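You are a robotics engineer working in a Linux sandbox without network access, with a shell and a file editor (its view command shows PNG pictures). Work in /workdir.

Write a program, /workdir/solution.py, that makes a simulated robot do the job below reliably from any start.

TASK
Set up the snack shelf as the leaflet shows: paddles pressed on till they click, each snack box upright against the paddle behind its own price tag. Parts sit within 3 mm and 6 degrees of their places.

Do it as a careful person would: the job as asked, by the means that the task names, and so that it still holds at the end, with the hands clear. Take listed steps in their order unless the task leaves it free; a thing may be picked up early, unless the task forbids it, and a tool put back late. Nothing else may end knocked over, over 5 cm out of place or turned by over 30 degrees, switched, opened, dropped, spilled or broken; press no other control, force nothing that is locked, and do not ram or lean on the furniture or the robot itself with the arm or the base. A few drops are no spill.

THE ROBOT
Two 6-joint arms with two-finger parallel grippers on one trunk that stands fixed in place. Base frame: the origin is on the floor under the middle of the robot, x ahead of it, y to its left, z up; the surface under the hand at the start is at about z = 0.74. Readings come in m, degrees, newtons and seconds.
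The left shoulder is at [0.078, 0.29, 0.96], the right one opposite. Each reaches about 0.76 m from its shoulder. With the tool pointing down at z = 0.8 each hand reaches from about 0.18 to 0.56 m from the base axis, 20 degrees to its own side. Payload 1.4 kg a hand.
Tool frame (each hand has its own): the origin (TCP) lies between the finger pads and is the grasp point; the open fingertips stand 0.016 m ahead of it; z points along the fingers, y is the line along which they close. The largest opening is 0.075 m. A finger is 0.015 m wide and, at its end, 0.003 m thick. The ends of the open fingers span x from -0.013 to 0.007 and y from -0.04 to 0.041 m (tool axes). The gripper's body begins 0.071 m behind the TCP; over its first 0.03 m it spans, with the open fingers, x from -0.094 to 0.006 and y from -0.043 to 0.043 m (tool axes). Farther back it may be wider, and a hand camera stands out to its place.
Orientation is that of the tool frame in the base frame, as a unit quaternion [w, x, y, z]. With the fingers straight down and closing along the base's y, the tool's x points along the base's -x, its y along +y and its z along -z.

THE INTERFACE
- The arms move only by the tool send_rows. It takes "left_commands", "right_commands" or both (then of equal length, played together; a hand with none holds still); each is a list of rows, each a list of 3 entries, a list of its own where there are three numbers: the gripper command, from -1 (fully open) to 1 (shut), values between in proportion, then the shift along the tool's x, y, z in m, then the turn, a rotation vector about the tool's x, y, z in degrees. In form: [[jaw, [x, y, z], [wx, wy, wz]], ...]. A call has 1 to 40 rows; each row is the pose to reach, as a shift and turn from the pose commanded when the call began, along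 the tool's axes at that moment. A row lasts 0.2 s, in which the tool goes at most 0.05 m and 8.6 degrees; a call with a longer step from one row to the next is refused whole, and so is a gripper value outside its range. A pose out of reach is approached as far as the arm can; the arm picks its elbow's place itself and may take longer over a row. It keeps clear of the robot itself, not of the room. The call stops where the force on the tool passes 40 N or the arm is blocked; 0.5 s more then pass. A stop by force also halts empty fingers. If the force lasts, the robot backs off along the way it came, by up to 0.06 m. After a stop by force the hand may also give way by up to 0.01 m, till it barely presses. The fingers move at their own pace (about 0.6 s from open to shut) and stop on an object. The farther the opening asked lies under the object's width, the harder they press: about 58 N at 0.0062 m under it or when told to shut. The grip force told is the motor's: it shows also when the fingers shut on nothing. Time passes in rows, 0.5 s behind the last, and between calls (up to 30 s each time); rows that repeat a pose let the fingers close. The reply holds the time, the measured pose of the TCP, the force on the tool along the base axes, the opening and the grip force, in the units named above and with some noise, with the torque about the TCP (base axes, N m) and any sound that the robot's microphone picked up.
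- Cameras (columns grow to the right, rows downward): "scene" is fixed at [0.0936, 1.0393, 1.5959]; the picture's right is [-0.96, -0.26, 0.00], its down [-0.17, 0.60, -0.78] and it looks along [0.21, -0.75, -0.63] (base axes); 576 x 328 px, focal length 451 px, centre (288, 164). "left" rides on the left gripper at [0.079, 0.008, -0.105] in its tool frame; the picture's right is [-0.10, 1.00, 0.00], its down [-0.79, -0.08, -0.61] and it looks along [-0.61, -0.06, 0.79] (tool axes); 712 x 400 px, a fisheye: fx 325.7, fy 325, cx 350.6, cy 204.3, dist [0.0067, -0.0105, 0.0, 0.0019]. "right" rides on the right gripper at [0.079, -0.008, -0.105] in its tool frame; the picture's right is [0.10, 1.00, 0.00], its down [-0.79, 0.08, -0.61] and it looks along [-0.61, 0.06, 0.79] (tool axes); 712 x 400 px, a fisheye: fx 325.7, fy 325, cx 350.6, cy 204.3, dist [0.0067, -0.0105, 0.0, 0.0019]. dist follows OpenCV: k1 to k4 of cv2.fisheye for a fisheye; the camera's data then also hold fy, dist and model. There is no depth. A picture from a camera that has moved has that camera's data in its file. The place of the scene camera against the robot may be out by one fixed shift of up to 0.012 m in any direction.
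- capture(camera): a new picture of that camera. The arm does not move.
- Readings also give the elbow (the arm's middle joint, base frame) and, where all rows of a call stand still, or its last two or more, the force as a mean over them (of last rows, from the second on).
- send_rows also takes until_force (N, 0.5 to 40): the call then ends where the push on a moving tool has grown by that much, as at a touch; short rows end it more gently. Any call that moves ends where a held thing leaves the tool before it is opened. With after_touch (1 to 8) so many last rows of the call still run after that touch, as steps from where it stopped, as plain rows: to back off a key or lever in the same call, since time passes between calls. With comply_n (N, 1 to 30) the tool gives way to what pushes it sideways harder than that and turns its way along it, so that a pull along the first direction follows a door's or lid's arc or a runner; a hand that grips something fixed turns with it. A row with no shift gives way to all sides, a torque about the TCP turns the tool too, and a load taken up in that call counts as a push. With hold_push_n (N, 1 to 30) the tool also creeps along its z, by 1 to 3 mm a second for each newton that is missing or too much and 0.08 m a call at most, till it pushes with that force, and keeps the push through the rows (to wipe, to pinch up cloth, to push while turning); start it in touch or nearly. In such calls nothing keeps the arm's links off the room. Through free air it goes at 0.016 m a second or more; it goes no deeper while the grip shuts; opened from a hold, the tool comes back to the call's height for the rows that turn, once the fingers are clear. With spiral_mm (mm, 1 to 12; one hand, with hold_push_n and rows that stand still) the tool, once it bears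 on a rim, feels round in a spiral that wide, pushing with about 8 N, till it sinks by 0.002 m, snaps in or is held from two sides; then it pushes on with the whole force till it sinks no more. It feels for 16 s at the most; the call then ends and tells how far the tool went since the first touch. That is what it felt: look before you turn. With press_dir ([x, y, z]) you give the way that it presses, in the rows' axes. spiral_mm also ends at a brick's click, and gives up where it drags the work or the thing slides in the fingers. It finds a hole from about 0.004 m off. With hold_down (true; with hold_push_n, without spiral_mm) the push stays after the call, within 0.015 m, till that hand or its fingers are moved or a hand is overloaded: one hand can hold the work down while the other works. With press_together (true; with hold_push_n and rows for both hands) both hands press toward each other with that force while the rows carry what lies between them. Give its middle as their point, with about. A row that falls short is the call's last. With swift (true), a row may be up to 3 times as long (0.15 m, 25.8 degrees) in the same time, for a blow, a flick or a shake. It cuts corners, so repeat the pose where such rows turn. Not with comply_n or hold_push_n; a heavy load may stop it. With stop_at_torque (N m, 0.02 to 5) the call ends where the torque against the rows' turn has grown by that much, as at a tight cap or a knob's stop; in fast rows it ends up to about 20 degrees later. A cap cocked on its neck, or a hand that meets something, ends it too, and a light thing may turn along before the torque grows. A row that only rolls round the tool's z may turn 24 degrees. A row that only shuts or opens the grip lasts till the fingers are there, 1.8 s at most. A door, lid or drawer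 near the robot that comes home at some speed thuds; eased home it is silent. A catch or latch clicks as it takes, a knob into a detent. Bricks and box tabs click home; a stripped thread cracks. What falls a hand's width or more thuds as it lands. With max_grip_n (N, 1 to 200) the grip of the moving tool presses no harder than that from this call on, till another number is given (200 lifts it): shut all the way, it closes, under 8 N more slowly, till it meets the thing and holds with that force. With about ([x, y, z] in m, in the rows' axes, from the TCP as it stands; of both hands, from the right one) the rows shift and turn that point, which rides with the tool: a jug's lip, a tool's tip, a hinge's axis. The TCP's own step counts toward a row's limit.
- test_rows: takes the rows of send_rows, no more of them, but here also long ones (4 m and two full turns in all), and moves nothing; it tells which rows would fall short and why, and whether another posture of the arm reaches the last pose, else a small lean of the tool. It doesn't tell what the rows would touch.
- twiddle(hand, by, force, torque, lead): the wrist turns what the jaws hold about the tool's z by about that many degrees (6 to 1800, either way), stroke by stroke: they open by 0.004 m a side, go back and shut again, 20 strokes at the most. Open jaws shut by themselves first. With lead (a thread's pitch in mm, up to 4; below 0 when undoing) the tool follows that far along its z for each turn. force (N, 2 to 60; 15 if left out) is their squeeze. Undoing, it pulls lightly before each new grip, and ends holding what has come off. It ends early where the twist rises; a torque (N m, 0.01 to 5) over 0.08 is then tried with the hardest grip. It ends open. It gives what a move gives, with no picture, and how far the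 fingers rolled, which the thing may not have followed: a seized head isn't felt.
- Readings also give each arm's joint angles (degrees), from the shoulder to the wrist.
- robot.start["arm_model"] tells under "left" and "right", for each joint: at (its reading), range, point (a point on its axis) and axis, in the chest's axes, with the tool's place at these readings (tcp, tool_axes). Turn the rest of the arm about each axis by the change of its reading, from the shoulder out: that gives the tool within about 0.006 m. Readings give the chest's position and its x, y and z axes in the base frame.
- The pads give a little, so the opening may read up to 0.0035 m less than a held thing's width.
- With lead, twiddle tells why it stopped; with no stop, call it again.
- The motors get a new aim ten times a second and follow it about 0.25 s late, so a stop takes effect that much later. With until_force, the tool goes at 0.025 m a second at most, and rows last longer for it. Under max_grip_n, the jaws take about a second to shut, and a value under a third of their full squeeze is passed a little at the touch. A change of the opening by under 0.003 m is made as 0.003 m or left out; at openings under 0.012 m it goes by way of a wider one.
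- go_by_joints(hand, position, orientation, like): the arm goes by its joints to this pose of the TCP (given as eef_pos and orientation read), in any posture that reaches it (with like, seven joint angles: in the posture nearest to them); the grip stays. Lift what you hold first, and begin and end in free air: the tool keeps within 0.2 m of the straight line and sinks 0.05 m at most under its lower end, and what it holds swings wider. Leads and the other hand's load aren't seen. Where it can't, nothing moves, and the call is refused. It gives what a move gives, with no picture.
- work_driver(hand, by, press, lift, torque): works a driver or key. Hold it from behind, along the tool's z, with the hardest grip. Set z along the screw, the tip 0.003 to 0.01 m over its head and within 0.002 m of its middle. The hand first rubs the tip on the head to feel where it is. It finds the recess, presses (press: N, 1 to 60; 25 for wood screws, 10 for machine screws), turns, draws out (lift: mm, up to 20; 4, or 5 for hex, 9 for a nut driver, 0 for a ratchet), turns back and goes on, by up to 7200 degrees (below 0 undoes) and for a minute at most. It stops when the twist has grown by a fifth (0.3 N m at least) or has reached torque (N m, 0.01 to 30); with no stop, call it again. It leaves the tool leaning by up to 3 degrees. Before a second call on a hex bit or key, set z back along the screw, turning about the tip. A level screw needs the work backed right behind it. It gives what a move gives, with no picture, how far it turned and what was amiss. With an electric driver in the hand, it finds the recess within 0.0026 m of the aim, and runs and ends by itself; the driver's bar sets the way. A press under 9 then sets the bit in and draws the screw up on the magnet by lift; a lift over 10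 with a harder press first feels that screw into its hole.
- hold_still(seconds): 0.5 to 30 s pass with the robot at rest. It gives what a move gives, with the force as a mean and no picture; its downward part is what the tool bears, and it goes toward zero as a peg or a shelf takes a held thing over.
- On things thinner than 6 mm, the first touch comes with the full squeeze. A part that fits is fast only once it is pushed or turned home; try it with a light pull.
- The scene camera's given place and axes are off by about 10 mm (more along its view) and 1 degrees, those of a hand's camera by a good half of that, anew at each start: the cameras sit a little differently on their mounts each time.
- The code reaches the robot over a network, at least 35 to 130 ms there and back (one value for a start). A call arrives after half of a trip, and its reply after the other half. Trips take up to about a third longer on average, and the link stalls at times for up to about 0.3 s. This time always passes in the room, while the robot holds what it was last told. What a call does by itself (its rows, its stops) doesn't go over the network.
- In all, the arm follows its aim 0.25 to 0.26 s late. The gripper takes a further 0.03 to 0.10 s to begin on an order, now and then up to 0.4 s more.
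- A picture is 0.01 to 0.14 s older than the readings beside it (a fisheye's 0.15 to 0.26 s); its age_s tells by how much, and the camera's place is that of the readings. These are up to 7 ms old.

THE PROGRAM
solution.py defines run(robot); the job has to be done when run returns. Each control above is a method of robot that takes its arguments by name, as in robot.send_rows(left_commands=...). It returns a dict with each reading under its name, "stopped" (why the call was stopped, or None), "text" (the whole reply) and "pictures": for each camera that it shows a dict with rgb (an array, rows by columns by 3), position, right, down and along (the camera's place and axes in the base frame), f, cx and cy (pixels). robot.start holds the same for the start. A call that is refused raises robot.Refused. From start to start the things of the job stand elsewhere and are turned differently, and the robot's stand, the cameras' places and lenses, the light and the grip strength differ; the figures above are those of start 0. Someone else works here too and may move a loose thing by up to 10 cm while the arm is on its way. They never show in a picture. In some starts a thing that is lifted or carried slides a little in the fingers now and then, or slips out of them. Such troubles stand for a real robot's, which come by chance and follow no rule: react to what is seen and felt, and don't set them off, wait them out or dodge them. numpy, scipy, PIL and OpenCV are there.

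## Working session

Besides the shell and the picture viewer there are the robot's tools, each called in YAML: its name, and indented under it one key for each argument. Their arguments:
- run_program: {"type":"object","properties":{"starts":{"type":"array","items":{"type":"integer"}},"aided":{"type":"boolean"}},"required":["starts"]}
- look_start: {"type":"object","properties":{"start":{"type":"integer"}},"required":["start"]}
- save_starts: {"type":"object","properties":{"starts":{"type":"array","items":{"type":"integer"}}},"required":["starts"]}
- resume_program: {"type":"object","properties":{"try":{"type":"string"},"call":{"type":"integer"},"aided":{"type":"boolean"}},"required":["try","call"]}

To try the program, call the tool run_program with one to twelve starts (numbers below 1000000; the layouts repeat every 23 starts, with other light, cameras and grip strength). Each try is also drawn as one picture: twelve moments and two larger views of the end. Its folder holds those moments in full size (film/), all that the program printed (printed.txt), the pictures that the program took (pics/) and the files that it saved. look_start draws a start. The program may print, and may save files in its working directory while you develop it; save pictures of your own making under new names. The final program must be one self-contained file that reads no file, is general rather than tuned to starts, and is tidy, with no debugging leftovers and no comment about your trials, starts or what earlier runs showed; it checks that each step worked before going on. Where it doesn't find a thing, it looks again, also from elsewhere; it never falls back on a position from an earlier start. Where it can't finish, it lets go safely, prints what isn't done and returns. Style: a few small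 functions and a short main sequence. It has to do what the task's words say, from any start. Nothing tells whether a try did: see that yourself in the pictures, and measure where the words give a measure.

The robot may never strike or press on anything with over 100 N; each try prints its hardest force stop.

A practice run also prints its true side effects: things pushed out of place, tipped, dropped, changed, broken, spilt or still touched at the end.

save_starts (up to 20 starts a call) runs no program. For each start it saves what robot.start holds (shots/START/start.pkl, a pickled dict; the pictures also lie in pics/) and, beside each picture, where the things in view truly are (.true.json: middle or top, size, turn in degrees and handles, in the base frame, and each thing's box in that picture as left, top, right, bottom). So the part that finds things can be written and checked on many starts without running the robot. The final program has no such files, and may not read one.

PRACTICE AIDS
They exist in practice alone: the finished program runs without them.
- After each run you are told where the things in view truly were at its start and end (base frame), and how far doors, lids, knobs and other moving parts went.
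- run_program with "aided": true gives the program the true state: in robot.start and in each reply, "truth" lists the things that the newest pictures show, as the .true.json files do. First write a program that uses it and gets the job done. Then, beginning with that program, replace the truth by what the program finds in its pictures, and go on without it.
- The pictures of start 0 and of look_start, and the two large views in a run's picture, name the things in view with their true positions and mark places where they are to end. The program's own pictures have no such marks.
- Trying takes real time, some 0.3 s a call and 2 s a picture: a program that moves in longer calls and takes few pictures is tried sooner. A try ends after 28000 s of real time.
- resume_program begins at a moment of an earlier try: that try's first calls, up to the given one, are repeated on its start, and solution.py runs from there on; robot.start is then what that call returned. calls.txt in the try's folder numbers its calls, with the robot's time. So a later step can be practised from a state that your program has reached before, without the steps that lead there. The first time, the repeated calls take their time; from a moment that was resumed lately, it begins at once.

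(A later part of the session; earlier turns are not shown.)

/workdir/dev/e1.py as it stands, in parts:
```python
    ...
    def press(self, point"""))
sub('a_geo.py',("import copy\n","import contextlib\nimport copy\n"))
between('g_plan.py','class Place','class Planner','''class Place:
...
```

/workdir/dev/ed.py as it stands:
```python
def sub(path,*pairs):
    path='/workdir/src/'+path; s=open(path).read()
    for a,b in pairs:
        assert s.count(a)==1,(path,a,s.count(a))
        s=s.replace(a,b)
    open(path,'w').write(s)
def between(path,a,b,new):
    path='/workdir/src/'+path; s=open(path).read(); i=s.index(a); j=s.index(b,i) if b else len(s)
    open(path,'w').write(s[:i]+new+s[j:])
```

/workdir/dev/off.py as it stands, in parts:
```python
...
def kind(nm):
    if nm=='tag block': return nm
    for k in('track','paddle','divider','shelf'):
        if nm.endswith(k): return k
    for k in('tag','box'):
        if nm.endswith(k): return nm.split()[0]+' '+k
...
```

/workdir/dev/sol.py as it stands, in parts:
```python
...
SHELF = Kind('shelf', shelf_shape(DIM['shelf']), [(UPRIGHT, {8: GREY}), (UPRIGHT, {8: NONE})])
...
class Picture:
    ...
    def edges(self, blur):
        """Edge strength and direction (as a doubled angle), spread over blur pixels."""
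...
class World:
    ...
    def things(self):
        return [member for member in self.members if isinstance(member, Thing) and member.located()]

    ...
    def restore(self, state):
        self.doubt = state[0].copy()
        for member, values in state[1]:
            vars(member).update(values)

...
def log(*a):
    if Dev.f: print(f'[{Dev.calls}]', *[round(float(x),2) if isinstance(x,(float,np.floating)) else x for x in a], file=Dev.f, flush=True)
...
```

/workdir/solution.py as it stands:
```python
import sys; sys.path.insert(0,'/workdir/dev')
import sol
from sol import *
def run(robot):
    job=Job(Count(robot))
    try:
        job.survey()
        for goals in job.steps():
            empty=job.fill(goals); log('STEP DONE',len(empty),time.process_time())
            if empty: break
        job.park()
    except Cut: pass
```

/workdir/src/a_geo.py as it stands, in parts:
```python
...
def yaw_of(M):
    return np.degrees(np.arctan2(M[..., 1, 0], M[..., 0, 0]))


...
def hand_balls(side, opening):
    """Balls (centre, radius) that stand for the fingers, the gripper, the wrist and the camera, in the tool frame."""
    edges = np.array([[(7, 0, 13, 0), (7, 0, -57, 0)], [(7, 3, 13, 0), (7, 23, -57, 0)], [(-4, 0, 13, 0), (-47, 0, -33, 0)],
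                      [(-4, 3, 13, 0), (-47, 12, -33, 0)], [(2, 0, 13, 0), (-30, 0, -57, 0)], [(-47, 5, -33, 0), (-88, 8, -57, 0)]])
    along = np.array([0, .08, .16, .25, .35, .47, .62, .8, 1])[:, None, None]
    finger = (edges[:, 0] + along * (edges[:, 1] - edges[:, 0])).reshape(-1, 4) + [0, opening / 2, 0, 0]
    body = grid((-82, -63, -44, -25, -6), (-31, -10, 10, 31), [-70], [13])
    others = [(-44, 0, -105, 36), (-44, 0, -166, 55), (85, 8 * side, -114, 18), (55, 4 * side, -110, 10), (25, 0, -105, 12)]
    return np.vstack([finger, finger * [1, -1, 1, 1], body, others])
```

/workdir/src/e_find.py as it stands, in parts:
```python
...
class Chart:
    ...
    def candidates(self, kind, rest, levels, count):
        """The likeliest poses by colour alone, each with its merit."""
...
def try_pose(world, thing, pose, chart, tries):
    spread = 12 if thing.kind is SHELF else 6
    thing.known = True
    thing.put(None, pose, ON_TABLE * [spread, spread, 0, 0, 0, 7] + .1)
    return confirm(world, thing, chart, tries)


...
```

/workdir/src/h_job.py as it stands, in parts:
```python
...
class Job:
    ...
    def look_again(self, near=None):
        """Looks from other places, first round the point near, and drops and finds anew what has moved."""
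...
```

```bash
cd /workdir; cat src/e_find.py src/f_arm.py
```

```text
# ---------------------------------------------------------------- finding things

CELL = 4
XS, YS = np.arange(140, 880, CELL), np.arange(-720, 780, CELL)
CELLS = grid(XS, YS, [0])


class Chart:
    """What some pictures show over the table's cells, apart from the things that are known already."""

    def __init__(self, pictures, known=()):
        self.views = []
        for picture in pictures:
            view = inv(picture.camera())
            hulls = [corners for thing in known for corners in carry(view @ thing.pose(), thing.shape.corners)]
            self.views.append((picture, view, picture.free & picture.outside(hulls)))

    def sights(self, points):
        """For each picture, the pixels of the points and how well it shows them."""
        for picture, view, open_ in self.views:
            local = carry(view, points)
            where = picture.at(picture.project(local))
            yield picture, where, open_[where] * ramp(norm(local, axis=-1), 620, 280)

    def evidence(self, height, colour):
        """For each cell, how far the pictures speak for that colour at that height, from -1 to 1."""
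        total, weights = 0, .5
        for picture, where, weight in self.sights(CELLS + [0, 0, height]):
            fits = picture.colours()
            total, weights = total + weight * (fits[(*where, colour)] / 255 - fits[(*where, BARE)] / 255), weights + weight
        return (total / weights).reshape(len(XS), len(YS)).astype(np.float32)

    def best_pictures(self, thing):
        points = carry(thing.pose(), thing.shape.points[::5])
        shown = [(weight.mean(), picture) for picture, _, weight in self.sights(points)]
        return [picture for weight, picture in sorted(shown, key=lambda pair: -pair[0]) if weight > .08]

    def candidates(self, kind, rest, levels, count):
        """The likeliest poses by colour alone, each with its merit."""
        reach = int(norm(carry(rest, kind.shape.corners)[..., :2], axis=-1).max() + 14) // CELL
        patch, yaws = grid(*[np.arange(-reach, reach + 1) * CELL] * 2, [0]), np.arange(0, 360 / len(kind.turns), 10)
        merit = np.zeros((len(yaws), len(XS), len(YS)), np.float32)
        for height, colour in levels.items():
            evidence = self.evidence(height, colour)
            evidence -= cv2.morphologyEx(evidence.clip(0), cv2.MORPH_OPEN, np.ones([reach * 8 // 5] * 2))  # patches too large
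            for k, yaw in enumerate(yaws):
                depth = depth_in(carry(inv(turn(2, yaw) @ rest), patch + [0, 0, height]), kind.shape.boxes).max(1)
                inside, around = ramp(depth, -3, 0), (depth < -6) & (depth > -14)
                kernel = (inside / inside.sum() - .5 * around / around.sum()).reshape(2 * reach + 1, -1)
                merit[k] += cv2.filter2D(evidence, -1, kernel, borderType=cv2.BORDER_CONSTANT) / len(levels)
        untried, apart = merit.copy(), max(5, reach // 4)
        for _ in range(count):
            k, i, j = np.unravel_index(untried.argmax(), merit.shape)
            if merit[k, i, j] > .15:
                yield flat(XS[i], YS[j], yaws[k]) @ rest, merit[k, i, j]
            untried[np.arange(k - 3, k + 4) % len(yaws), max(i - apart, 0):i + apart + 1, max(j - apart, 0):j + apart + 1] = 0
            untried[:, max(i - 20, 0):i + 21, max(j - 20, 0):j + 21] *= .9


def confirm(world, thing, chart, tries, benefit=0.):
    """Fits the thing to its best pictures; tells how much of its outline they bear out."""
    matched, amount = 11 * benefit, 11
    for picture in chart.best_pictures(thing)[:4]:
        picture.arm.drift(30)
        fit = world.measure(picture, thing, .75 if thing.kind is SHELF else .55, tries)
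        matched, amount = matched + fit.support * fit.amount, amount + fit.amount
    return matched / amount


def try_pose(world, thing, pose, chart, tries):
    spread = 12 if thing.kind is SHELF else 6
    thing.known = True
    thing.put(None, pose, ON_TABLE * [spread, spread, 0, 0, 0, 7] + .1)
    return confirm(world, thing, chart, tries)


def overlaps(world, thing):
    points = carry(thing.pose(), thing.shape.points)
    others = [other for other in world.things if other is not thing and other.bearer is not thing and other.kind not in HOLDERS]
    depths = [depth_in(carry(inv(other.pose()), points), other.shape.boxes).max(1) for other in others]
    return any((depth > 1.5).mean() > .08 or (depth > -2.5).mean() > .35 for depth in depths)


def find(world, things, pictures, effort):
    """Looks for things of one kind in the pictures and enters those that it finds in the world."""
    kind, state, trials = things[0].kind, world.state(), []
    chart = Chart(pictures, [thing for thing in world.things if thing.kind not in HOLDERS and kind not in HOLDERS])
    for rest, levels in kind.rests:
        for pose, merit in chart.candidates(kind, rest, levels, 3 * effort * (1 + len(things))):
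            support = try_pose(world, things[0], pose, chart, 1)
            trials.append((support + .4 * merit, support, pose))
            log('   ',kind.name,things[0].pose()[:3,3],round(yaw_of(things[0].pose())),round(merit,2),round(support,2))
            world.restore(state)
    missing = list(things)
    for merit, support, pose in sorted(trials, key=lambda trial: -trial[0]):
        if missing and support > .55 and merit > .75:
            state = world.state()
            if try_pose(world, missing[0], pose, chart, 3) > (.72 if kind is SHELF else .62) and not overlaps(world, missing[0]):
                missing[0].note=(round(merit,2),round(support,2))  # DEV
                missing.pop(0)
            else:
                world.restore(state)
    return not missing


# ---------------------------------------------------------------- keeping clear

TRUNK = (-300, 162, -700, 700, 0, 188)


class Obstacles:
    """Upright columns round boxes; since they reach down to the table, what clears them also does so higher up."""

    def __init__(self, solids):
        frames, halves, tops = [], [], []
        for pose, boxes in solids:
            axis = pose[:3, abs(pose[2, :3]).argmin()]
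            frame = flat(*pose[:2, 3], np.degrees(np.arctan2(axis[1], axis[0])))
            for box in boxes:
                corners = carry(inv(frame) @ pose, grid(*box))
                low, high = corners.min(0), corners.max(0)
                frames.append(inv(frame @ move(*(low + high)[:2] / 2)))
                halves.append((high - low)[:2] / 2)
                tops.append(high[2])
        self.frames, self.halves, self.tops = np.array(frames), np.array(halves), np.array(tops)

    def distance(self, points, pick=slice(None)):
        frames = self.frames[pick]
        aside = abs(np.einsum('...j,kij->...ki', points[..., :2], frames[:, :2, :2], optimize=True) + frames[:, :2, 3]) - self.halves[pick]
        above = points[..., 2:] - self.tops[pick]
        return np.sqrt((np.maximum(aside, 0) ** 2).sum(-1) + np.maximum(above, 0) ** 2) + np.minimum(np.maximum(aside.max(-1), above), 0)

    def clearance(self, poses, balls):
        """The least distance of the balls from the columns and the table, for each pose."""
        points = carry(poses, balls[..., :3])
        middles = points.mean(-2)
        near = (self.distance(middles) < norm(points - middles[..., None, :], axis=-1).max() + 60).any(0)
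        apart = self.distance(points, near).min(-1, initial=1000)
        return (np.minimum(apart, points[..., 2]) - balls[..., 3]).min(-1)


def solids_round(arm, but):
    """All that the arm must keep clear of: the things, the trunk, and the other arm where it is parked."""
    parked = (0, 340, *sorted((-arm.side * 360, -arm.side * 700)), 0, 500)
    return arm.world.solids(np.eye(4), but) + [(np.eye(4), np.reshape([TRUNK, parked], (-1, 3, 2)))]


# ---------------------------------------------------------------- moving

# How far the aim has to lead a joint against its friction, when it turns down and when it turns up.
SLACK = np.array([[-.6, -2.1, -1.25, -1.1, -1, -.85], [.6, 1.35, .9, 1.05, 1.05, .85]])
PLAY = np.array([.22, .3, .35, .35, .4, .5])  # turning a joint back by less than this does more harm than good
RUN_UP = np.array([.6, .8, .9, .9, .9, .9])
STIFFNESS = np.radians([80, 80, 80, 10, 10, 10])  # N m for each degree of lead
BEND = np.array([0, -.49, 1, -.51, 0, 0])  # bends a stretched elbow and leaves the tool about where it is


class Missing(Exception):
    """A thing is not where it was thought to be."""


class Arm(Linkage):
    def __init__(self, robot, world, name):
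        super().__init__(world, name, robot.start)
        self.robot, self.slack, self.opening, self.held, self.squeeze = robot, SLACK.copy(), 75, None, 200
        self.way, self.reply, self.clicked, self.grasp = np.zeros(6), robot.start, False, 0

    def angles(self):
        """The joint readings less what the links give under the motors' push."""
        return self.q + self.errors[GIVE] * np.clip(self.aim - self.q, -2, 2)

    def relax(self):
        self.way = np.zeros(6)
        self.send([self.angles()] * 2)

    def take_in(self, reply):
        before, self.reply = self.q, reply
        self.clicked |= any(word in str(reply.get('heard')) for word in ('snap', 'click'))
        self.read(reply)
        self.drift(self.q - before)

    def resume(self, aim):
        """Sets the commanded pose outright, which rows, being relative, cannot do."""
        self.aim = aim.clip(LOW, HIGH)
        tool = forward(self.side, self.aim)
        with contextlib.suppress(self.robot.Refused):
            self.take_in(self.robot.go_by_joints(
                hand=self.name, position=((tool[:3, 3] + [0, 0, TABLE]) / 1000).tolist(),
                orientation=np.roll(Rotation.from_matrix(tool[:3, :3]).as_quat(), 1).tolist(), like=np.insert(self.aim, 2, 0).tolist()))

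    def send(self, aims):
        """Runs through these joint aims; tells whether it got to their end."""
        rows = [self.aim]
        for aim in np.clip(aims, LOW, HIGH):
            poses = forward(self.side, np.linspace(rows[-1], aim, 9))
            steps = step_of(inv(poses[:-1]) @ poses[1:]) * 8
            count = int(max(norm(steps[:, :3], axis=1).max() / 46, norm(steps[:, 3:], axis=1).max() / 8)) + 1
            rows += list(np.linspace(rows[-1], aim, count + 1)[1:])
        for first in range(1, len(rows), 40):
            some = np.array(rows[first:first + 40])
            steps = step_of(inv(forward(self.side, self.aim)) @ forward(self.side, some))
            commands = [[1 - self.opening / 37.5, (step[:3] / 1000).tolist(), step[3:].tolist()] for step in steps]
            self.take_in(self.robot.send_rows(**{self.name + '_commands': commands}, max_grip_n=self.squeeze))
            self.aim = some[-1]
            if self.reply['stopped'] or 'out of reach' in self.reply['text']:
                self.way = np.zeros(6)
                self.resume(self.q)
                self.check_grip()
                return False
        return True

    def check_grip(self):
        if self.held and self.gap < self.grasp - 1:
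            self.grasp = 0
            self.set_fingers(0, self.squeeze)
            self.grasp = self.gap
            if self.gap < 1:
                part, self.held = self.held, None
                raise Missing(part)

    def follow(self, path, free=False):
        """Moves through these joint readings, leading each joint by its friction; in free air it learns that anew."""
        aims, run, start = [], np.zeros(6), self.angles()
        for end in path:
            way = np.where(abs(end - start) > PLAY, np.sign(end - start), self.way)
            lead = np.where(way > 0, self.slack[1], self.slack[0]) * abs(way)
            aims += [start + lead] * int((way != self.way).any()) + [end + lead]
            run, self.way = run * (way == self.way) + way * (end - start), way
            start = np.where(way * (end - start) > 0, end, start)
        done, miss = self.send(aims + aims[-1:]), self.angles() - end
        if done and free and abs(miss).max() < 1.2:
            share = np.where(self.way == [[-1], [1]], .4, .25) * (run > .8 * RUN_UP) * ((BEND == 0) | (end[2] > 50))
            self.slack = (self.slack - share * miss.clip(-.6, .6)).clip(SLACK - .9, SLACK + .9)
        log('   moved', miss * 10, self.way, end[2], self.reply[self.name + '_wrist_force'])
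        return done

    def joints_along(self, tools):
        """Joint readings for these poses, or as near to them as the arm can go."""
        q = self.joints_for(tools)
        return (q + np.maximum(30 - q[..., 2:3], 0) * BEND).clip(LOW + 2, HIGH - 1.5)

    def slide(self, tools, pace=12):
        """Moves on straight lines through these poses, by pace a row."""
        path = [self.pose()]
        for tool in tools:
            way = step_of(inv(path[-1]) @ tool)
            count = int(max(norm(way[:3]), norm(way[3:])) / pace) + 1
            path += list(path[-1] @ pose_of(np.linspace(0 * way, way, count + 1)[1:]))
        return self.follow(self.joints_along(np.array(path[1:])))

    def lift(self, height, pace=12):
        return self.slide([move(z=height) @ self.pose()], pace)

    def room_at(self, tools):
        """Degrees to spare at these poses, by the readings and in truth."""
        q = self.joints_for(tools)
        return np.minimum(room(q), room(q + self.errors[OFFSET]) + 1)

    def bringing(self, pose):
        """The tool's pose at which the held part has this pose."""
        return pose @ inv(self.held.local)

    def balls(self):
        load = carry(self.held.local, self.held.shape.points[::6]) if self.held else np.zeros((0, 3))
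        return np.vstack([hand_balls(self.side, max(self.gap, self.opening)), np.pad(load, ((0, 0), (0, 1)))])

    def travel(self, tool):
        """Goes up, across and down, on the lowest way that keeps well clear."""
        start, balls, obstacles, ways = self.pose(), self.balls(), Obstacles(solids_round(self, self.held)), []
        for extra in (-1000, 0, 25, 50, 80, 120, 170):
            top = max(start[2, 3], tool[2, 3]) + extra
            up, down = [self.joints_along(move(z=np.linspace(0, max(top - end[2, 3], 0), 5)) @ end) for end in (start, tool)]
            across = np.linspace(up[-1], down[-1], 30)
            clear = obstacles.clearance(self.poses_at(across), balls)
            wanted = np.minimum(22, np.minimum(clear[0] + norm(across - across[0], axis=1), clear[-1] + norm(across - across[-1], axis=1)) - 2)
            rise, sink = [*up[1:], up[-1]] * int(top > start[2, 3]), [down[-1], *down[:0:-1]] * int(top > tool[2, 3])
            between = list(np.linspace(up[-1], down[-1], int(abs(down[-1] - up[-1])[2] / 10) + 2)[1:-1])
            ways.append((min(0, (clear - wanted).min()) - max(extra, 0) / 100, rise + between + sink + [down[0]]))
            if (clear > wanted).all():
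                break
        *path, goal = [self.angles(), *max(ways, key=lambda way: way[0])[1]]
        back = path[-1] - goal
        easing = [goal + back * left / abs(back).max() for left in (2.5, .8) if abs(back).max() > 1.5 * left]
        return self.follow(path[1:] + easing + [goal], free=True)

    def settle(self, tool, onward):
        """Comes to the pose with every joint turning the way it will go on turning toward the next pose."""
        goal, then = self.joints_along(np.array([tool, onward]))
        way = np.where(abs(then - goal) > .2, np.sign(then - goal), 1)
        back = goal - way * np.maximum(abs(then - goal) * 9 / norm((onward - tool)[:3, 3]), RUN_UP)
        first = np.where(way * (self.angles() - back) > 0, np.minimum(way * back, way * self.angles() - PLAY - .05) * way, back)
        return self.follow([first, first, *np.linspace(first, goal, 4)[1:]], free=True)

    def lead_for(self, force):
        """The lead of the joints at which the held part's foot pushes with this force."""
        places = (self.poses_at(self.angles() + np.eye(7, 6, -1) * .01) @ self.held.local)[:, :3, 3]
        return np.degrees((places[1:] - places[0]) @ force) / 10 / STIFFNESS

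    def guide(self, poses, forces):
        """Takes the held part through these poses, pushing with these forces where it meets something."""
        q = self.joints_along(self.bringing(np.array(poses)))
        return self.slide(self.poses_at(q + [self.lead_for(force) for force in forces]), 2.5)

    def press(self, force):
        """Pushes the held part straight down and eases off again; tells whether something clicked."""
        forces = [*np.linspace(3, force, 5), *[force] * 3, *np.linspace(force, 3, 5), 2, 2]
        self.way = np.zeros(6)
        self.send(self.angles() + np.outer(forces, self.lead_for([0, 0, -1])))
        return self.clicked

    def set_fingers(self, opening, squeeze=200):
        self.opening, self.squeeze = opening, squeeze
        self.send([self.aim] * 3)

    def look(self, close_up=False):
        return Picture(self, self.robot.capture(camera=self.name)['pictures'][self.name], close_up)
```

```bash
cd /workdir; cat src/g_plan.py; cat dev/tail.py; cat dev/x6.py dev/build.py
```

```text
# ---------------------------------------------------------------- choosing grips

REGRIP = 7


def straight_down(depth, touch=0, start=0):
    """A way into a place, as shifts of it: one to travel to, one to take aim from, and legs of (shift, push in N)."""
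    return move(0, start, depth + 30), move(z=depth + 6), [[(move(z=touch), (0, 0, 0)), (UPRIGHT, (0, 0, -1.4))]]


class Place:
    """Where a part may be put: a spot on a bearer, whether the part is held fast there, and the ways into it."""

    def __init__(self, kind, bearer, local, ways, fast=True, turn=UPRIGHT):
        self.kind, self.bearer, self.local, self.ways, self.fast, self.turn = kind, bearer, local, ways, fast, turn

    def pose(self, shift=UPRIGHT):
        return (UPRIGHT if self.bearer is None else self.bearer.pose()) @ self.local @ shift @ self.turn

    def vector(self, along):
        return (self.pose() @ inv(self.turn))[:3, :3] @ along

    def turned(self):
        """The same place for each way round that the part may be."""
        return [Place(self.kind, self.bearer, self.local, self.ways, self.fast, self.turn @ way) for way in self.kind.turns]

    def holds(self, part):
        """Whether the part sits here as it should."""
        middle = move(*part.shape.points.mean(0))
        off = step_of(inv(self.pose() @ middle) @ part.pose() @ part.kind.turns @ middle)
        near = (norm(off[:, :3], axis=1) < (3.2 if self.fast else 2.2)) & (norm(off[:, 3:], axis=1) < 6)
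        return part.known and part.bearer is self.bearer and (part.latched if part.kind is PADDLE else near.any())


class Planner:
    """Weighs all grips of both arms on a part, and the stops on the way at which it could be gripped anew."""

    def __init__(self, arms, part, failures):
        kind, self.arms, self.part, self.holder = part.kind, arms, part, part.bearer if part.bearer in arms else None
        self.grips, self.widths, self.openings, self.costs = kind.grips, kind.widths, kind.openings, kind.costs
        if self.holder:
            like = norm(step_of(part.local @ kind.grips), axis=1).argmin()
            self.grips = np.r_[self.grips, [part.planned if part.slip() < 6 else inv(part.local)]]
            self.widths, self.openings, self.costs = [np.r_[each, each[like]] for each in (self.widths, self.openings, self.costs)]
        self.solids = {arm: solids_round(arm, part) for arm in arms}
        self.blame = {arm: sum(5 * (norm(step_of(inv(grip) @ self.grips), axis=1) < 25) for *who, grip in failures if who == [arm, part])
                      for arm in arms}

    def reach_costs(self, arm, poses, wanted=True):
        tools = poses[:, None] @ self.grips
        tilt = np.degrees(np.arccos(np.clip(-tools[..., 2, 2], -1, 1)))
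        costs, some = np.full(tilt.shape, np.inf), (tilt < 76) & wanted
        spare = np.minimum(arm.room_at(tools[some]), arm.room_at(move(z=40) @ tools[some]) + 2)
        costs[some] = np.where(spare > 2, 5 * ramp(spare, 12, 2) ** 2, np.inf)
        return costs + (tilt / 45) ** 2 + self.costs + self.blame[arm] + ramp(poses[:, 1, 3:] * arm.side, 0, -300)

    def crowd_costs(self, arm, pose, solids, wanted, spare=100):
        costs, obstacles = np.full(len(self.grips), np.inf), Obstacles(solids + [(pose, self.part.shape.boxes)])
        if wanted.any():
            openings = np.minimum(self.openings, self.widths + spare)[wanted]
            balls = {opening: hand_balls(arm.side, opening) for opening in set(openings)}
            clear = obstacles.clearance(pose @ self.grips[wanted], np.array([balls[opening] for opening in openings]))
            costs[wanted] = np.where(clear > .5, 8 * ramp(clear, 6, .5) ** 2, np.inf)
        return costs

    def grip_costs(self, pose, spare=100):
        """The cost of each grip of one arm and then of the other, with the part at this pose."""
        reach = [self.reach_costs(arm, pose[None])[0] for arm in self.arms]
        return np.concatenate([costs + self.crowd_costs(arm, pose, self.solids[arm], costs < np.inf, spare)
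                               for arm, costs in zip(self.arms, reach)])

    @staticmethod
    def by_way_of(stops, ends):
        """The least cost from each grip and from each stop to an end."""
        for _ in range(3):
            from_stop = (stops + ends).min(1) + REGRIP
            ends = np.minimum(ends, (stops + from_stop[:, None]).min(0))
        return ends, from_stop

    def table_stops(self, starts, ends):
        """The free spots on the table that promise most."""
        places, costs, spots = [], [], flat(*grid(range(240, 561, 40), range(-400, 401, 40), np.arange(0, 360 / len(self.part.kind.turns), 30)).T)
        obstacles = Obstacles(self.part.world.solids(np.eye(4), self.part))
        for rest, _ in self.part.kind.rests[:2]:
            outline = carry(rest, self.part.shape.points[::10]) * [1, 1, 0]
            free = spots[obstacles.distance(carry(spots, outline)).min((1, 2)) > 22]
            alone = self.crowd_costs(self.arms[0], rest, [], np.ones(len(self.grips), bool))
            costs.append(np.hstack([self.reach_costs(arm, free @ rest, alone < np.inf) + alone for arm in self.arms]))
            places += [(spot, rest) for spot in free]
        costs = np.concatenate(costs)
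        through = self.by_way_of(costs, starts)[1] + self.by_way_of(costs, ends)[1]
        chosen = []
        for first in self.by_way_of(costs, starts)[1] < self.by_way_of(costs, ends)[1], np.ones(len(places), bool):
            chosen += [i for i in np.argsort(through + 1000 * ~first)[:60:3] if through[i] < np.inf]
        return [Place(self.part.kind, None, places[i][0], [straight_down(0)], False, places[i][1]) for i in set(chosen)]

    def plan(self, goal, stops=None):
        """The whole cost, and arm, grip and place for the next move."""
        if self.holder:
            starts = np.full(2 * len(self.grips), np.inf)
            starts[(self.arms.index(self.holder) + 1) * len(self.grips) - 1] = 0
        else:
            starts = self.grip_costs(self.part.pose())
        places = goal.turned()
        costs = 1.5 * np.array([self.grip_costs(place.pose(), 9) for place in places])
        ends, direct = costs.min(0), (starts + costs.min(0)).min()
        if direct > REGRIP + 4 + starts.min() + ends.min() or direct == np.inf:
            stops = [way for stop in (self.table_stops(starts, ends) if stops is None else stops) for way in stop.turned()]
            if stops:
                at_stops = np.array([self.grip_costs(stop.pose()) + 4 * stop.fast for stop in stops])
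                costs, places = np.r_[costs, at_stops + self.by_way_of(at_stops, ends)[1][:, None]], places + stops
        place, choice = np.unravel_index((costs + starts).argmin(), costs.shape)
        return (costs + starts).min(), self.arms[choice // len(self.grips)], choice % len(self.grips), places[place]


# ================================================================ DEV
import pickle, time, os
np.set_printoptions(precision=1, suppress=True, linewidth=190)
class Dev: limit=800; secs=2400; t0=None; calls=0; pic=None; fits=[]; n=0; obs=[]; f=None; truth=None
def log(*a):
    if Dev.f: print(f'[{Dev.calls}]', *[round(float(x),2) if isinstance(x,(float,np.floating)) else x for x in a], file=Dev.f, flush=True)
def force(arm): return np.array(arm.reply[arm.name+'_wrist_force']), [l for l in arm.reply['text'].split('\n') if 'sound' in l.lower() or 'click' in l]
def overlay(p,fits):
    im=cv2.resize(p.rgb,None,fx=2,fy=2,interpolation=cv2.INTER_CUBIC)
    for F in fits:
        if hasattr(F,'matched'):
            for u,m in zip(p.project(carry(F.pose,F.edge[0])),F.matched): cv2.circle(im,tuple(np.round((u+.5)*32-8).astype(int).tolist()),16,(0,255,0) if m else (255,0,0),-1,cv2.LINE_AA,4)
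    return im
def note(p,t,F):
    if not Dev.f: return
    if p is not Dev.pic: Dev.pic,Dev.fits=p,[]
    Dev.fits.append(F); cv2.imwrite(f'o{Dev.calls:04}.jpg',overlay(p,Dev.fits)[:,:,::-1],[1,80])
    log('    fit',t.kind.name,f'{F.support:.2f} n{F.amount:.0f} s{F.surprise:.1f}')
    pickle.dump((Dev.calls,t.kind.name,t.bearer is p.arm,p.arm.name,p.gap,p.arm.mount(),p.arm.table_colour,p.focal,p.centre,p.dist,F.guess,F.doubt,F.others,F.pose,F.support),open('obs.pkl','ab'))
def show_stock(job,pictures):
    if not Dev.f: return
    for k,ts in job.stock.items():
        for t in ts: log('STOCK',k.name,*((t.pose()[:3,3],round(yaw_of(t.pose())),np.array(t.note)*100) if t in job.world.things else ['MISSING']))
    for a in job.arms: log('ERR',a.errors[OFFSET],a.errors[SAG],a.errors[GIVE],a.errors[BASE],a.errors[MOUNT])
class P(pickle.Pickler):
    def persistent_id(s,o): return 'robot' if isinstance(o,Count) else ('kind',o.name) if isinstance(o,Kind) and o in STOCK else None
def checkpoint(*state):
    if not Dev.f: return
    for a in state[0].arms: a.reply={k:v for k,v in a.reply.items() if k!='pictures'}
    P(open(f'c{Dev.calls:04}.pkl','wb')).dump(state); log('CHECKPOINT')
def recall(path,robot):
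    class U(pickle.Unpickler):
        def persistent_load(s,i): return robot if i=='robot' else [k for k in STOCK if k.name==i[1]][0]
        def find_class(s,m,n): return globals()[n] if n in globals() and not m.startswith('numpy') else super().find_class(m,n)
    Dev.calls=int(path[-8:-4]); return U(open(path,'rb')).load()
class Cut(BaseException): pass
class Count:
    def __init__(s,r): s._r,s.start,s.Refused=r,r.start,r.Refused; Dev.f=open('log.txt','w'); pickle.dump(r.start,open('start.pkl','wb'))
    def __getattr__(s,n):
        def g(**k):
            Dev.t0=Dev.t0 or time.time()
            if Dev.calls>=Dev.limit or time.time()-Dev.t0>Dev.secs: log('CUT OFF'); raise Cut()
            Dev.calls+=1; r=getattr(s._r,n)(**k); Dev.truth=r.get('truth') or Dev.truth
            pickle.dump((Dev.calls,n,{a:b for a,b in r.items() if a not in('pictures','text')},{a:b for a,b in k.items()}),open('calls.pkl','ab'))
            t=[l for l in r['text'].split('\n') if not l.startswith(('left_','right_','time_s','chest','left joints allow','right joints allow','stops so far')) and l.strip() and n!='capture']
            if t: log('      text',' / '.join(t)[:260])
            return r
        return g
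NAMES={'shelf':'shelf','track':'track','paddle':'paddle','divider':'lane divider','tag block':'tag block','rack':'rack','leaflet':'leaflet'}
def truth_of(t):
    if not Dev.truth: return None
    n=t.kind.name.split(); T=[x for x in Dev.truth if (NAMES[t.kind.name] in x['name'] and (n[0]!='shelf' or 'leaflet' not in x['name']) if t.kind.name in NAMES else n[0] in x['name'] and n[1] in x['name'])]
    c=t.shape.corners.reshape(-1,3); c=(c.min(0)+c.max(0))/2*[1,1,1]
    if t.kind is SHELF: c[2]=35
    p=carry(t.pose(),c[None])[0]; T=[x for x in T if 'centre' in x]
    if not T: return None
    x=min(T,key=lambda x:norm(np.array(x['centre'])*1000-[0,0,TABLE]-p))
    return np.r_[np.array(x['centre'])*1000-[0,0,TABLE]-p,(x['yaw']-yaw_of(t.pose())+90)%180-90,x['tilt']-np.degrees(np.arccos(np.clip(t.pose()[2,2],-1,1)))]
def compare(arm,targets):
    if not Dev.f: return
    for t in dict.fromkeys([*targets,arm.held]):
        e=truth_of(t) if t else None
        if e is not None: log('    true',t.kind.name,np.round(e).astype(int),*(['slip',round(t.slip(),1)] if t is arm.held else []))
def run(robot):
    job=Job(Count(robot))
    try:
        job.survey()
        for goals in job.steps():
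            empty=job.fill(goals); log('STEP DONE',len(empty),time.process_time())
            if empty: break
        job.park()
    except Cut: pass
import glob,sys,os
src=''.join(open(f).read() for f in sorted(glob.glob('/workdir/src/[a-z]_*.py')))+open('/workdir/dev/tail.py').read()
if not os.path.exists('/workdir/dev/sol.py') or open('/workdir/dev/sol.py').read()!=src: open('/workdir/dev/sol.py','w').write(src)
if __name__=='__main__': open('/workdir/solution.py','w').write("import sys; sys.path.insert(0,'/workdir/dev')\nimport sol\nfrom sol import *\n"+open(sys.argv[1]).read())
```

```bash
cd /workdir; cat src/h_job.py
```

```text
# ---------------------------------------------------------------- handling the parts

STOCK = {SHELF: 1, LEAFLET: 1, **dict.fromkeys(BOXES, 1), TRACK: 3, BLOCK: 1, **dict.fromkeys(TAGS, 1), DIVIDER: 2, RACK: 1, PADDLE: 3}
# Tool poses from which the left hand looks over its half of the table: x, y, z, heading, lean. The right mirrors them.
PARKED = (230, 450, 235, 0, 0)
VIEWS = [(265, 470, 220, 0, 0), (265, 260, 220, 0, 0), (290, 50, 220, -10, 0), (400, 20, 225, -10, 10), (490, 70, 240, -15, 22),
         (420, 240, 220, -50, 8), (390, 270, 220, 10, 6), (510, 280, 240, 0, 20), (490, 480, 240, 10, 20), (390, 500, 220, 10, 6)]
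RUB = [(1.5, -2), (-2.5, -1), (3, 0), (-3, 1), (1, 2)]
SLIP = np.array([1, .03, 1, .05, 1.5, .05])  # how a thing can shift between the finger pads


def view_pose(arm, view):
    x, y, z, heading, lean = view
    return tool_at((x, y * arm.side, z), heading * arm.side, lean)


def onto_tongue(way):
    """A paddle's way onto its tongue: it is drawn over the tongue's top till its socket drops on."""
    return move(z=46), move(0, -2.5 * way, 22.5), [[
        (move(0, -2.5 * way, 16.5), (0, 0, 0)), (move(0, 3 * way, 16.5), (0, .6 * way, -1.6)), (move(z=2), (0, 0, -1))]]


def along_wall():
    """A divider's way into its guides: into the back one first, and down along the back wall."""
    return move(0, -13, 76), move(0, -3, 44), [
        [(move(0, -1, 36), (0, 0, 0)), (move(0, 0, 34), (0, .2, -1.2))],
        [(move(0, 1.5, 21), (0, .8, 0)), (move(0, 1.5, 17), (0, .8, -1.2))], [(move(0, 1, 0), (0, .6, -1.5))]]


def corner_first(side, face):
    """A tag's way into its slot: tipped so that one corner enters, over to the slot's wall and to its end, and down."""
    def at(x, y, height, push=(0, 0, 0), tilt=5, lean=6):
        return (move(x * side, y * face, height) @ turn(1, tilt * side) @ turn(0, -lean * face) @ move(-25 * side, -2 * face),
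                np.multiply(push, (side, face, 1)))

    return at(21, -1, 40)[0], at(21, 0, 18)[0], [[
        at(21, 0, 11), at(21, 1, 10, (0, .2, -.6)), at(21, 3, 8, (0, 1.1, -.7)), at(26, 2.5, 7.5, (1.7, .4, -.7)),
        at(26, 2.5, 3, (1.2, .3, -1), 3, 2), at(25.6, 2.3, 0, (.3, .1, -1.4), 1, 0)]]


def against_paddle():
    """A box's way: down in front of its paddle, back against it, and onto the track."""
    return move(0, -14, 30), move(0, -6, 8), [[(move(0, -3, 5), (0, 0, 0)), (move(0, 1, 3), (0, .4, 0)), (UPRIGHT, (0, .4, -1.2))]]


class Job:
    def __init__(self, robot):
        self.world = World()
        self.arms = [Arm(robot, self.world, name) for name in SIDE]
        self.stock = {kind: [Thing(self.world, kind) for _ in range(count)] for kind, count in STOCK.items()}
        self.shelf, self.failures, self.random = self.stock[SHELF][0], [], np.random.default_rng(0)

    # -------------------------------------------- looking

    def park(self, but=None):
        for arm in self.arms:
            if arm is not but and norm(step_of(inv(view_pose(arm, PARKED)) @ arm.pose())) > 40:
                arm.travel(view_pose(arm, PARKED))

    def look_from(self, arm, views):
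        self.park(arm)
        pictures = []
        for view in views:
            tool = arm.poses_at(arm.joints_along(view_pose(arm, view)))
            if Obstacles(solids_round(arm, arm.held)).clearance(tool[None], arm.balls())[0] > 5:
                arm.travel(tool)
                pictures.append(arm.look())
        return pictures

    def survey(self):
        """Calibrates the arms and cameras on the shelf, and finds all things."""
        world, sets = self.world, []
        for arm in self.arms:
            arm.resume(arm.q)
        for arm in self.arms:
            sets.append(self.look_from(arm, VIEWS))
            calibrate_camera(world, sets[-1])
        for _ in range(3):
            pictures = sets[0] + sets[1]
            for picture in pictures:
                picture.forget()
            if any(find(world, [self.shelf], some, 2) for some in sets):
                break
            sets = [self.look_from(arm, self.other_views()) for arm in self.arms]
        else:
            return
        left = Chart(pictures).best_pictures(self.shelf)
        for least in .85, .75, .6:
            left = [picture for picture in left if picture.arm.drift(30) or not world.measure(picture, self.shelf, least, 4).good]
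        if not self.take_stock(pictures):
            self.look_again()

    def other_views(self):
        return VIEWS + self.random.uniform(-1, 1, (len(VIEWS), 5)) * [25, 50, 10, 20, 6] + [10, 0, -10, 0, 6]

    def take_stock(self, pictures):
        """Looks for what is missing; tells whether all is found."""
        for effort in 1, 3:
            for things in self.stock.values():
                missing = [thing for thing in things if not thing.known]
                if missing:
                    find(self.world, missing, pictures, effort)
        show_stock(self, pictures)
        return all(thing.known for things in self.stock.values() for thing in things if thing.kind not in HOLDERS)

    def look_again(self, near=None):
        """Looks from other places, first round the point near, and drops and finds anew what has moved."""
        log('LOOK AGAIN', near)
        for reach in [330] * (near is not None) + [np.inf]:
            views, pictures = self.other_views(), []
            for arm in self.arms:
                some = [view for view in views if near is None or norm([view[0] + 60 - near[0], view[1] * arm.side - near[1]]) < reach]
                pictures += self.look_from(arm, some) if some else []
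            chart = Chart(pictures)
            for thing in self.world.things:
                if thing.bearer is None:
                    thing.loosen(ON_TABLE)
                    thing.known = confirm(self.world, thing, chart, 2, 1) > .45
            if self.take_stock(pictures):
                break

    def spot(self, picture, thing):
        """Measures a thing that may have shifted a little; tells whether the picture agrees with it."""
        world, held = self.world, thing.bearer in self.arms
        free = SLIP if held else ON_TABLE
        thing.loosen(free * (.05 if thing.bearer in world.things else .3))
        fit = world.fit(picture, thing)
        for enough, wider in (.85, 4), (.65, 10):
            if fit.share() < enough and not thing.latched:
                state = world.state()
                thing.loosen(free * wider + (.1 if held else .5))
                wide = world.fit(picture, thing, 3)
                gain = wide.support * wide.amount - fit.support * fit.amount
                if wide.share() > max(fit.share(), .65) and gain > 4 + .06 * fit.amount + wide.surprise ** 2:
                    log('WIDE', thing.kind.name, fit.share(), wide.share(), gain, wide.surprise, step_of(inv(fit.pose) @ wide.pose))
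                    fit = wide
                else:
                    world.restore(state)
        if fit.share() > .55 and fit.amount and fit.surprise < 6:
            world.learn(picture, thing, fit)
        note(picture, thing, fit)
        return fit.share() > .5

    def watch(self, arm, *targets):
        """Takes a picture and refines the estimates by it; the first target has to be in its place."""
        arm.check_grip()
        picture, tool = arm.look(True), arm.pose()[:3, 3]
        others = [thing for thing in self.world.things if thing not in (*targets, arm.held) and thing.kind not in (LEAFLET, *HOLDERS)]
        for thing in sorted(others, key=lambda thing: norm(thing.pose()[:3, 3] - tool) - 150 * (thing is self.shelf))[:2]:
            note(picture, thing, self.world.measure(picture, thing, .75, 1))  # KEEP
        found = [self.spot(picture, thing) for thing in dict.fromkeys([*targets, arm.held]) if thing]
        compare(arm, targets)
        if targets and not found[0]:
            raise Missing(targets[0])

    # -------------------------------------------- handling

    def take(self, arm, part, grip):
        """Grips the part and lifts it; tells whether it is in the hand."""
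        kind = part.kind

        def tool(height):
            return move(z=height) @ part.pose() @ kind.grips[grip]

        depth = carry(part.pose(), part.shape.corners)[..., 2].max() - tool(0)[2, 3] + 16
        self.park(arm)
        arm.opening, arm.squeeze = kind.openings[grip], 200
        arm.travel(tool(depth + 35))
        self.watch(arm, part)
        for _ in range(4):
            arm.settle(tool(depth + 5), tool(0))
            self.watch(arm, part)
            off = step_of(inv(tool(depth + 5)) @ arm.pose())
            log('hover miss', off)
            if abs(off[1]) < 1.5 and norm(off) < 4:
                break
        arm.slide([tool(0)], 8)
        off = step_of(inv(arm.pose()) @ tool(0))
        if norm(off) < 9:
            arm.set_fingers(0, kind.force)
        log('grip', off, arm.gap, arm.reply[arm.name + '_gripper_force'])
        if not -4.5 < arm.gap - kind.widths[grip] < 2.5:
            arm.set_fingers(kind.openings[grip])
            arm.lift(depth + 35)
            return False
        arm.held, arm.grasp, arm.clicked, part.planned = part, arm.gap, False, kind.grips[grip]
        part.put(arm, pose_of(off * [1, 0, 1, 0, 1, 0]) @ inv(kind.grips[grip]), SLIP * 1.5 + .45)
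        arm.lift(25, 5)
        self.watch(arm)
        return True

    @staticmethod
    def miss(part, pose):
        """How far the part's lower corners are beside their places at this pose, and how high above them."""
        corners = carry(pose, part.shape.corners.reshape(-1, 3))
        low = corners[corners[:, 2] < corners[:, 2].min() + 4]
        off = carry(part.pose() @ inv(pose), low) - low
        return norm(off[:, :2], axis=1).max(), off[:, 2].max()

    def take_aim(self, arm, place, shift, onward, within):
        """Brings the held part to this shift of its place, unless it is there already; tells whether it is near."""
        for _ in range(3):
            if self.miss(arm.held, place.pose(shift))[0] > within:
                if not arm.settle(arm.bringing(place.pose(shift)), arm.bringing(place.pose(onward))):
                    return False
                log('above', step_of(inv(place.pose(shift)) @ arm.held.pose()))
        return self.miss(arm.held, place.pose(shift))[0] < within + 4

    def sink(self, arm, place, leg):
        """Takes the held part along a leg of its way, rubbing it to and fro if it sticks; tells whether it got down."""
        end = leg[-1][0]
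        for rubs in 0, 1:
            if not arm.guide([place.pose(shift) for shift, _ in leg], [place.vector(push) for _, push in leg]):
                return False
            height = self.miss(arm.held, place.pose(end))[1]
            log('sunk', rubs, step_of(inv(place.pose()) @ arm.held.pose()), height)
            if height < 2.5 + 2 * (end[2, 3] < 3):
                return True
            leg = [(move(x, y, height) @ end, (.5 * np.sign(x), 0, -1.3)) for x, y in RUB] + leg[-1:]
        return False

    def lower(self, arm, place):
        """Brings the held part down into its place; tells whether it got there."""
        part, targets = arm.held, [] if place.bearer is None else [self.shelf, place.bearer]
        rooms = [arm.room_at(arm.bringing(place.pose(low))) for _, low, _ in place.ways]
        ways = [place.ways[i] for i in np.argsort(rooms)[::-1] if rooms[i] >= min(max(rooms), 5)]
        if part.slip() > 6:
            part.planned = inv(part.local)
        self.park(arm)
        for attempt, (high, low, legs) in zip(range(4), itertools.cycle(ways)):
            dither = flat(*self.random.uniform(-1, 1, 3) * [.6, .6, .25] * attempt)
            low, legs = dither @ low, [[(dither @ shift, push) for shift, push in leg] for leg in legs]
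            arm.travel(arm.bringing(place.pose(high)))
            self.watch(arm, *targets)
            if part.slip() > 10 or not self.take_aim(arm, place, high, low, 7):
                return False
            arm.settle(arm.bringing(place.pose(low)), arm.bringing(place.pose(legs[0][0][0])))
            self.watch(arm, *targets)
            down = (part.slip() < 10 and self.take_aim(arm, place, low, legs[0][0][0], 6 if place.bearer is None else 1.6)
                    and all(self.sink(arm, place, leg) for leg in legs))
            self.watch(arm, *targets)
            aside, height = self.miss(part, place.pose())
            log('  seen', step_of(inv(place.pose()) @ part.pose()), np.array([aside, height]))
            if down and aside < (12 if place.bearer is None else 5 if place.fast else 2):
                catch = place.fast and part.kind is PADDLE
                part.latched = catch and (arm.clicked or any(arm.press(force) for force in (14, 19, 24, 29, 34)))
                if part.latched or not catch:
                    return True
            arm.lift(max(high[2, 3] - height, 3), 8)
            if part.slip() > 10:
                return False
        return False

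    def let_go(self, arm, place):
        part, arm.held = arm.held, None
        if place.fast:
            part.put(place.bearer, place.local @ place.turn, [.5, .5, .3, .4, .4, .5])
        else:
            spot = move(*place.pose()[:3, 3])
            off = step_of(inv(spot) @ part.pose() @ inv(place.pose()) @ spot) * ON_TABLE
            part.put(place.bearer, place.local @ place.turn @ inv(place.pose()) @ spot @ pose_of(off) @ inv(spot) @ place.pose(), ON_TABLE * 1.5 + .1)
        arm.relax()
        arm.set_fingers(min(75, arm.gap + 12))
        arm.lift(carry(part.pose(), part.shape.corners)[..., 2].max() - arm.pose()[2, 3] + 35, 8)
        self.watch(arm, part)
        log('released', step_of(inv(place.pose()) @ part.pose()))

    # -------------------------------------------- the steps

    def filled(self, goal):
        return any(goal.holds(part) for part in self.stock[goal.kind])

    def plan(self, goal, goals):
        """The cheapest next move toward the goal: cost, arm, grip, place and part."""
        spare = [part for part in self.stock[goal.kind] if part.located() and not any(other.holds(part) for other in goals)]
        spare = [part for part in spare if part.bearer in self.arms] or spare
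        slots = [other for other in goals if other is not goal
                 and all(norm((part.pose() - other.pose())[:3, 3]) > 10 for part in self.world.things)]
        stops = slots if goal.kind in (DIVIDER, *TAGS) else None
        plans = [(*Planner(self.arms, part, self.failures).plan(goal, stops), part) for part in spare]
        return min(plans, key=lambda plan: plan[0], default=[np.inf])

    def advance(self, goal, goals):
        """Makes one move toward the goal."""
        cost, *plan = self.plan(goal, goals)
        if cost == np.inf:
            return self.look_again()
        arm, grip, place, part = plan
        log('PLAN', part.kind.name, round(cost, 1), arm.name, arm.held is None and part.kind.widths[grip], 'to', place.pose()[:3, 3])
        if not arm.held:
            if not self.take(arm, part, grip):
                self.failures.append((arm, part, part.kind.grips[grip]))
        elif self.lower(arm, place):
            self.let_go(arm, place)
        else:
            self.failures.append((arm, part, inv(part.local)))

    def fill(self, goals):
        """Does one step of the leaflet, the hardest place first; returns the places that are still empty."""
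        goal = None
        for _ in range(9 * len(goals)):
            empty = [goal for goal in goals if not self.filled(goal)]
            if not empty:
                break
            checkpoint(self)
            if goal not in empty:
                held = [arm.held.kind for arm in self.arms if arm.held]  # DEV
                empty = [goal for goal in empty if goal.kind in held] or empty  # DEV
                goal = max(empty, key=lambda goal: np.nan_to_num(self.plan(goal, goals)[0], posinf=0))
            try:
                self.advance(goal, goals)
            except Missing as missing:
                thing = missing.args[0]
                log('MISSING', thing.kind.name)
                near, thing.known = thing.pose()[:2, 3], False
                self.look_again(near)
        return [goal for goal in goals if not self.filled(goal)]

    def steps(self):
        """The places of each step of the leaflet."""
        tipped = [corner_first(side, face) for side in (-1, 1) for face in (-1, 1)]
        return [[Place(TRACK, self.shelf, move(x, 5, 12.5), [straight_down(8, 4, -15)]) for x in LANES],
                [Place(PADDLE, track, move(0, 61.3, 13.5), [onto_tongue(-1), onto_tongue(1)]) for track in self.stock[TRACK]],
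                [Place(DIVIDER, self.shelf, move(x, 5, 12.5), [along_wall()]) for x in GUIDES],
                [Place(kind, self.shelf, move(x, -87, 18), tipped) for kind, x in zip(TAGS, LANES)],
                [Place(kind, self.shelf, move(x, 35.3, 26), [against_paddle()], False) for kind, x in zip(BOXES, LANES)]]
```

```bash
cd /workdir; cat > /tmp/e.py <<'E'
from ed import *
sub('a_geo.py',("""    edges = np.array([[(7, 0, 13, 0), (7, 0, -57, 0)], [(7, 3, 13, 0), (7, 23, -57, 0)], [(-4, 0, 13, 0), (-47, 0, -33, 0)],
                      [(-4, 3, 13, 0), (-47, 12, -33, 0)], [(2, 0, 13, 0), (-30, 0, -57, 0)], [(-47, 5, -33, 0), (-88, 8, -57, 0)]])
    along = np.array([0, .08, .16, .25, .35, .47, .62, .8, 1])[:, None, None]
    finger = (edges[:, 0] + along * (edges[:, 1] - edges[:, 0])).reshape(-1, 4) + [0, opening / 2, 0, 0]
""","""    edges = np.array([[(7, 0, 13), (7, 0, -57)], [(7, 3, 13), (7, 8, -14)], [(7, 9, -17), (7, 24, -57)], [(-4, 0, 13), (-47, 0, -33)],
                      [(-4, 3, 13), (-47, 12, -33)], [(2, 0, 13), (-30, 0, -57)], [(-47, 5, -33), (-88, 8, -57)]])
    along = np.array([0, .08, .18, .3, .45, .62, .8, 1])[:, None, None]
    finger = np.pad((edges[:, 0] + along * (edges[:, 1] - edges[:, 0])).reshape(-1, 3) + [0, opening / 2, 0], ((0, 0), (0, 1)))
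"""))
sub('h_job.py',("""        if cost == np.inf:
            return self.look_again()
""","""        if cost == np.inf:
            log('NO PLAN', goal.kind.name)
            self.baffled += 1
            return self.look_again()
"""),("""            if not empty:
                break
            checkpoint""","""            if not empty or self.baffled > 2:
                break
            checkpoint"""),("self.shelf, self.failures, self.random = self.stock[SHELF][0], [], np.random.default_rng(0)","self.shelf, self.failures, self.baffled, self.random = self.stock[SHELF][0], [], 0, np.random.default_rng(0)"))
sub('e_find.py',("""    for rest, levels in kind.rests:
        for pose, merit in chart.candidates(kind, rest, levels, 3 * effort * (1 + len(things))):
            support = try_pose(world, things[0], pose, chart, 1)
            trials.append((support + .4 * merit, support, pose))
            log('   ',kind.name,things[0].pose()[:3,3],round(yaw_of(things[0].pose())),round(merit,2),round(support,2))
            world.restore(state)
""","""    guesses = [(thing.local, .5) for thing in things if thing.bearer is None and thing.local[0, 3]]
    for rest, levels in kind.rests:
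        guesses += chart.candidates(kind, rest, levels, 3 * effort * (1 + len(things)))
    for pose, merit in guesses:
        support = try_pose(world, things[0], pose, chart, 1)
        trials.append((support + .4 * merit, support, pose))
        log('   ',kind.name,things[0].pose()[:3,3],round(yaw_of(things[0].pose())),round(merit,2),round(support,2))
        world.restore(state)
"""))
E
dev/py /tmp/e.py; dev/py build.py x6.py; cat dev/g1.py; timeout 500 dev/py g1.py "[9,7,12]"
```

```text
from off import *
import sys,p1
class R:
    def __init__(s,n): s.start=pickle.load(open(f'/workdir/shots/{n}/start.pkl','rb'))
def setup(n):
    job=Job(R(n))
    for k,c,M in p1.layout(n):
        k={'block':'tag block','tag':c+' tag','box':c+' box'}.get(k,k); t=[t for t in job.stock[KINDS[k]] if not t.known][0]; t.local=M; t.known=True
    return job
if __name__=='__main__':
  for n in eval(sys.argv[1]):
    job=setup(n); t0=time.time(); out=[]
    for goals in job.steps():
        for _ in goals:
            empty=[g for g in goals if not job.filled(g)]
            plans=[job.plan(g,goals) for g in empty]; i=np.argmax([np.nan_to_num(p[0],posinf=0) for p in plans]); goal=empty[i]; o=''; c=plans[i][0]
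            for leg in range(4):
                cc,*pl=job.plan(goal,goals) if leg else plans[i]
                if cc==np.inf: break
                a,j,pl,t=pl; tl=np.degrees(np.arccos(-(pl.pose()@t.kind.grips[j])[2,2])); o+=a.name[0].upper()+f'{t.kind.widths[j]}'+(f'/{tl:.0f}' if tl>45 else ''); t.bearer=pl.bearer; t.local=pl.local@pl.turn; t.latched=True
                if job.filled(goal): break
            out.append(f'{o}:{c:.0f}')
    print(n,*out,f'{time.time()-t0:.0f}s',flush=True)
9 R42:1 L42:3 :inf R54L54:9 R33R33R54:20 R33L33R54:22 R3:1 R3:1 R4:9 R50:1 R50:1 R36:5 L66/45:4 L66:3 47s
7 L42L42:8 L42L42:9 L42L42:9 R54L54:8 R33R33L54:21 :inf L3/45:4 R3:2 R4:15 R50:2 R50:1 L66:3 R66:2 L66:2 58s
12 L42/52:19 L42R42:8 R42:8 R4:2 R54:1 R24R33R54:22 R3:11 R3:1 R4:10 R50:1 R50:1 R36:5 L66:4 L66:3 27s
```

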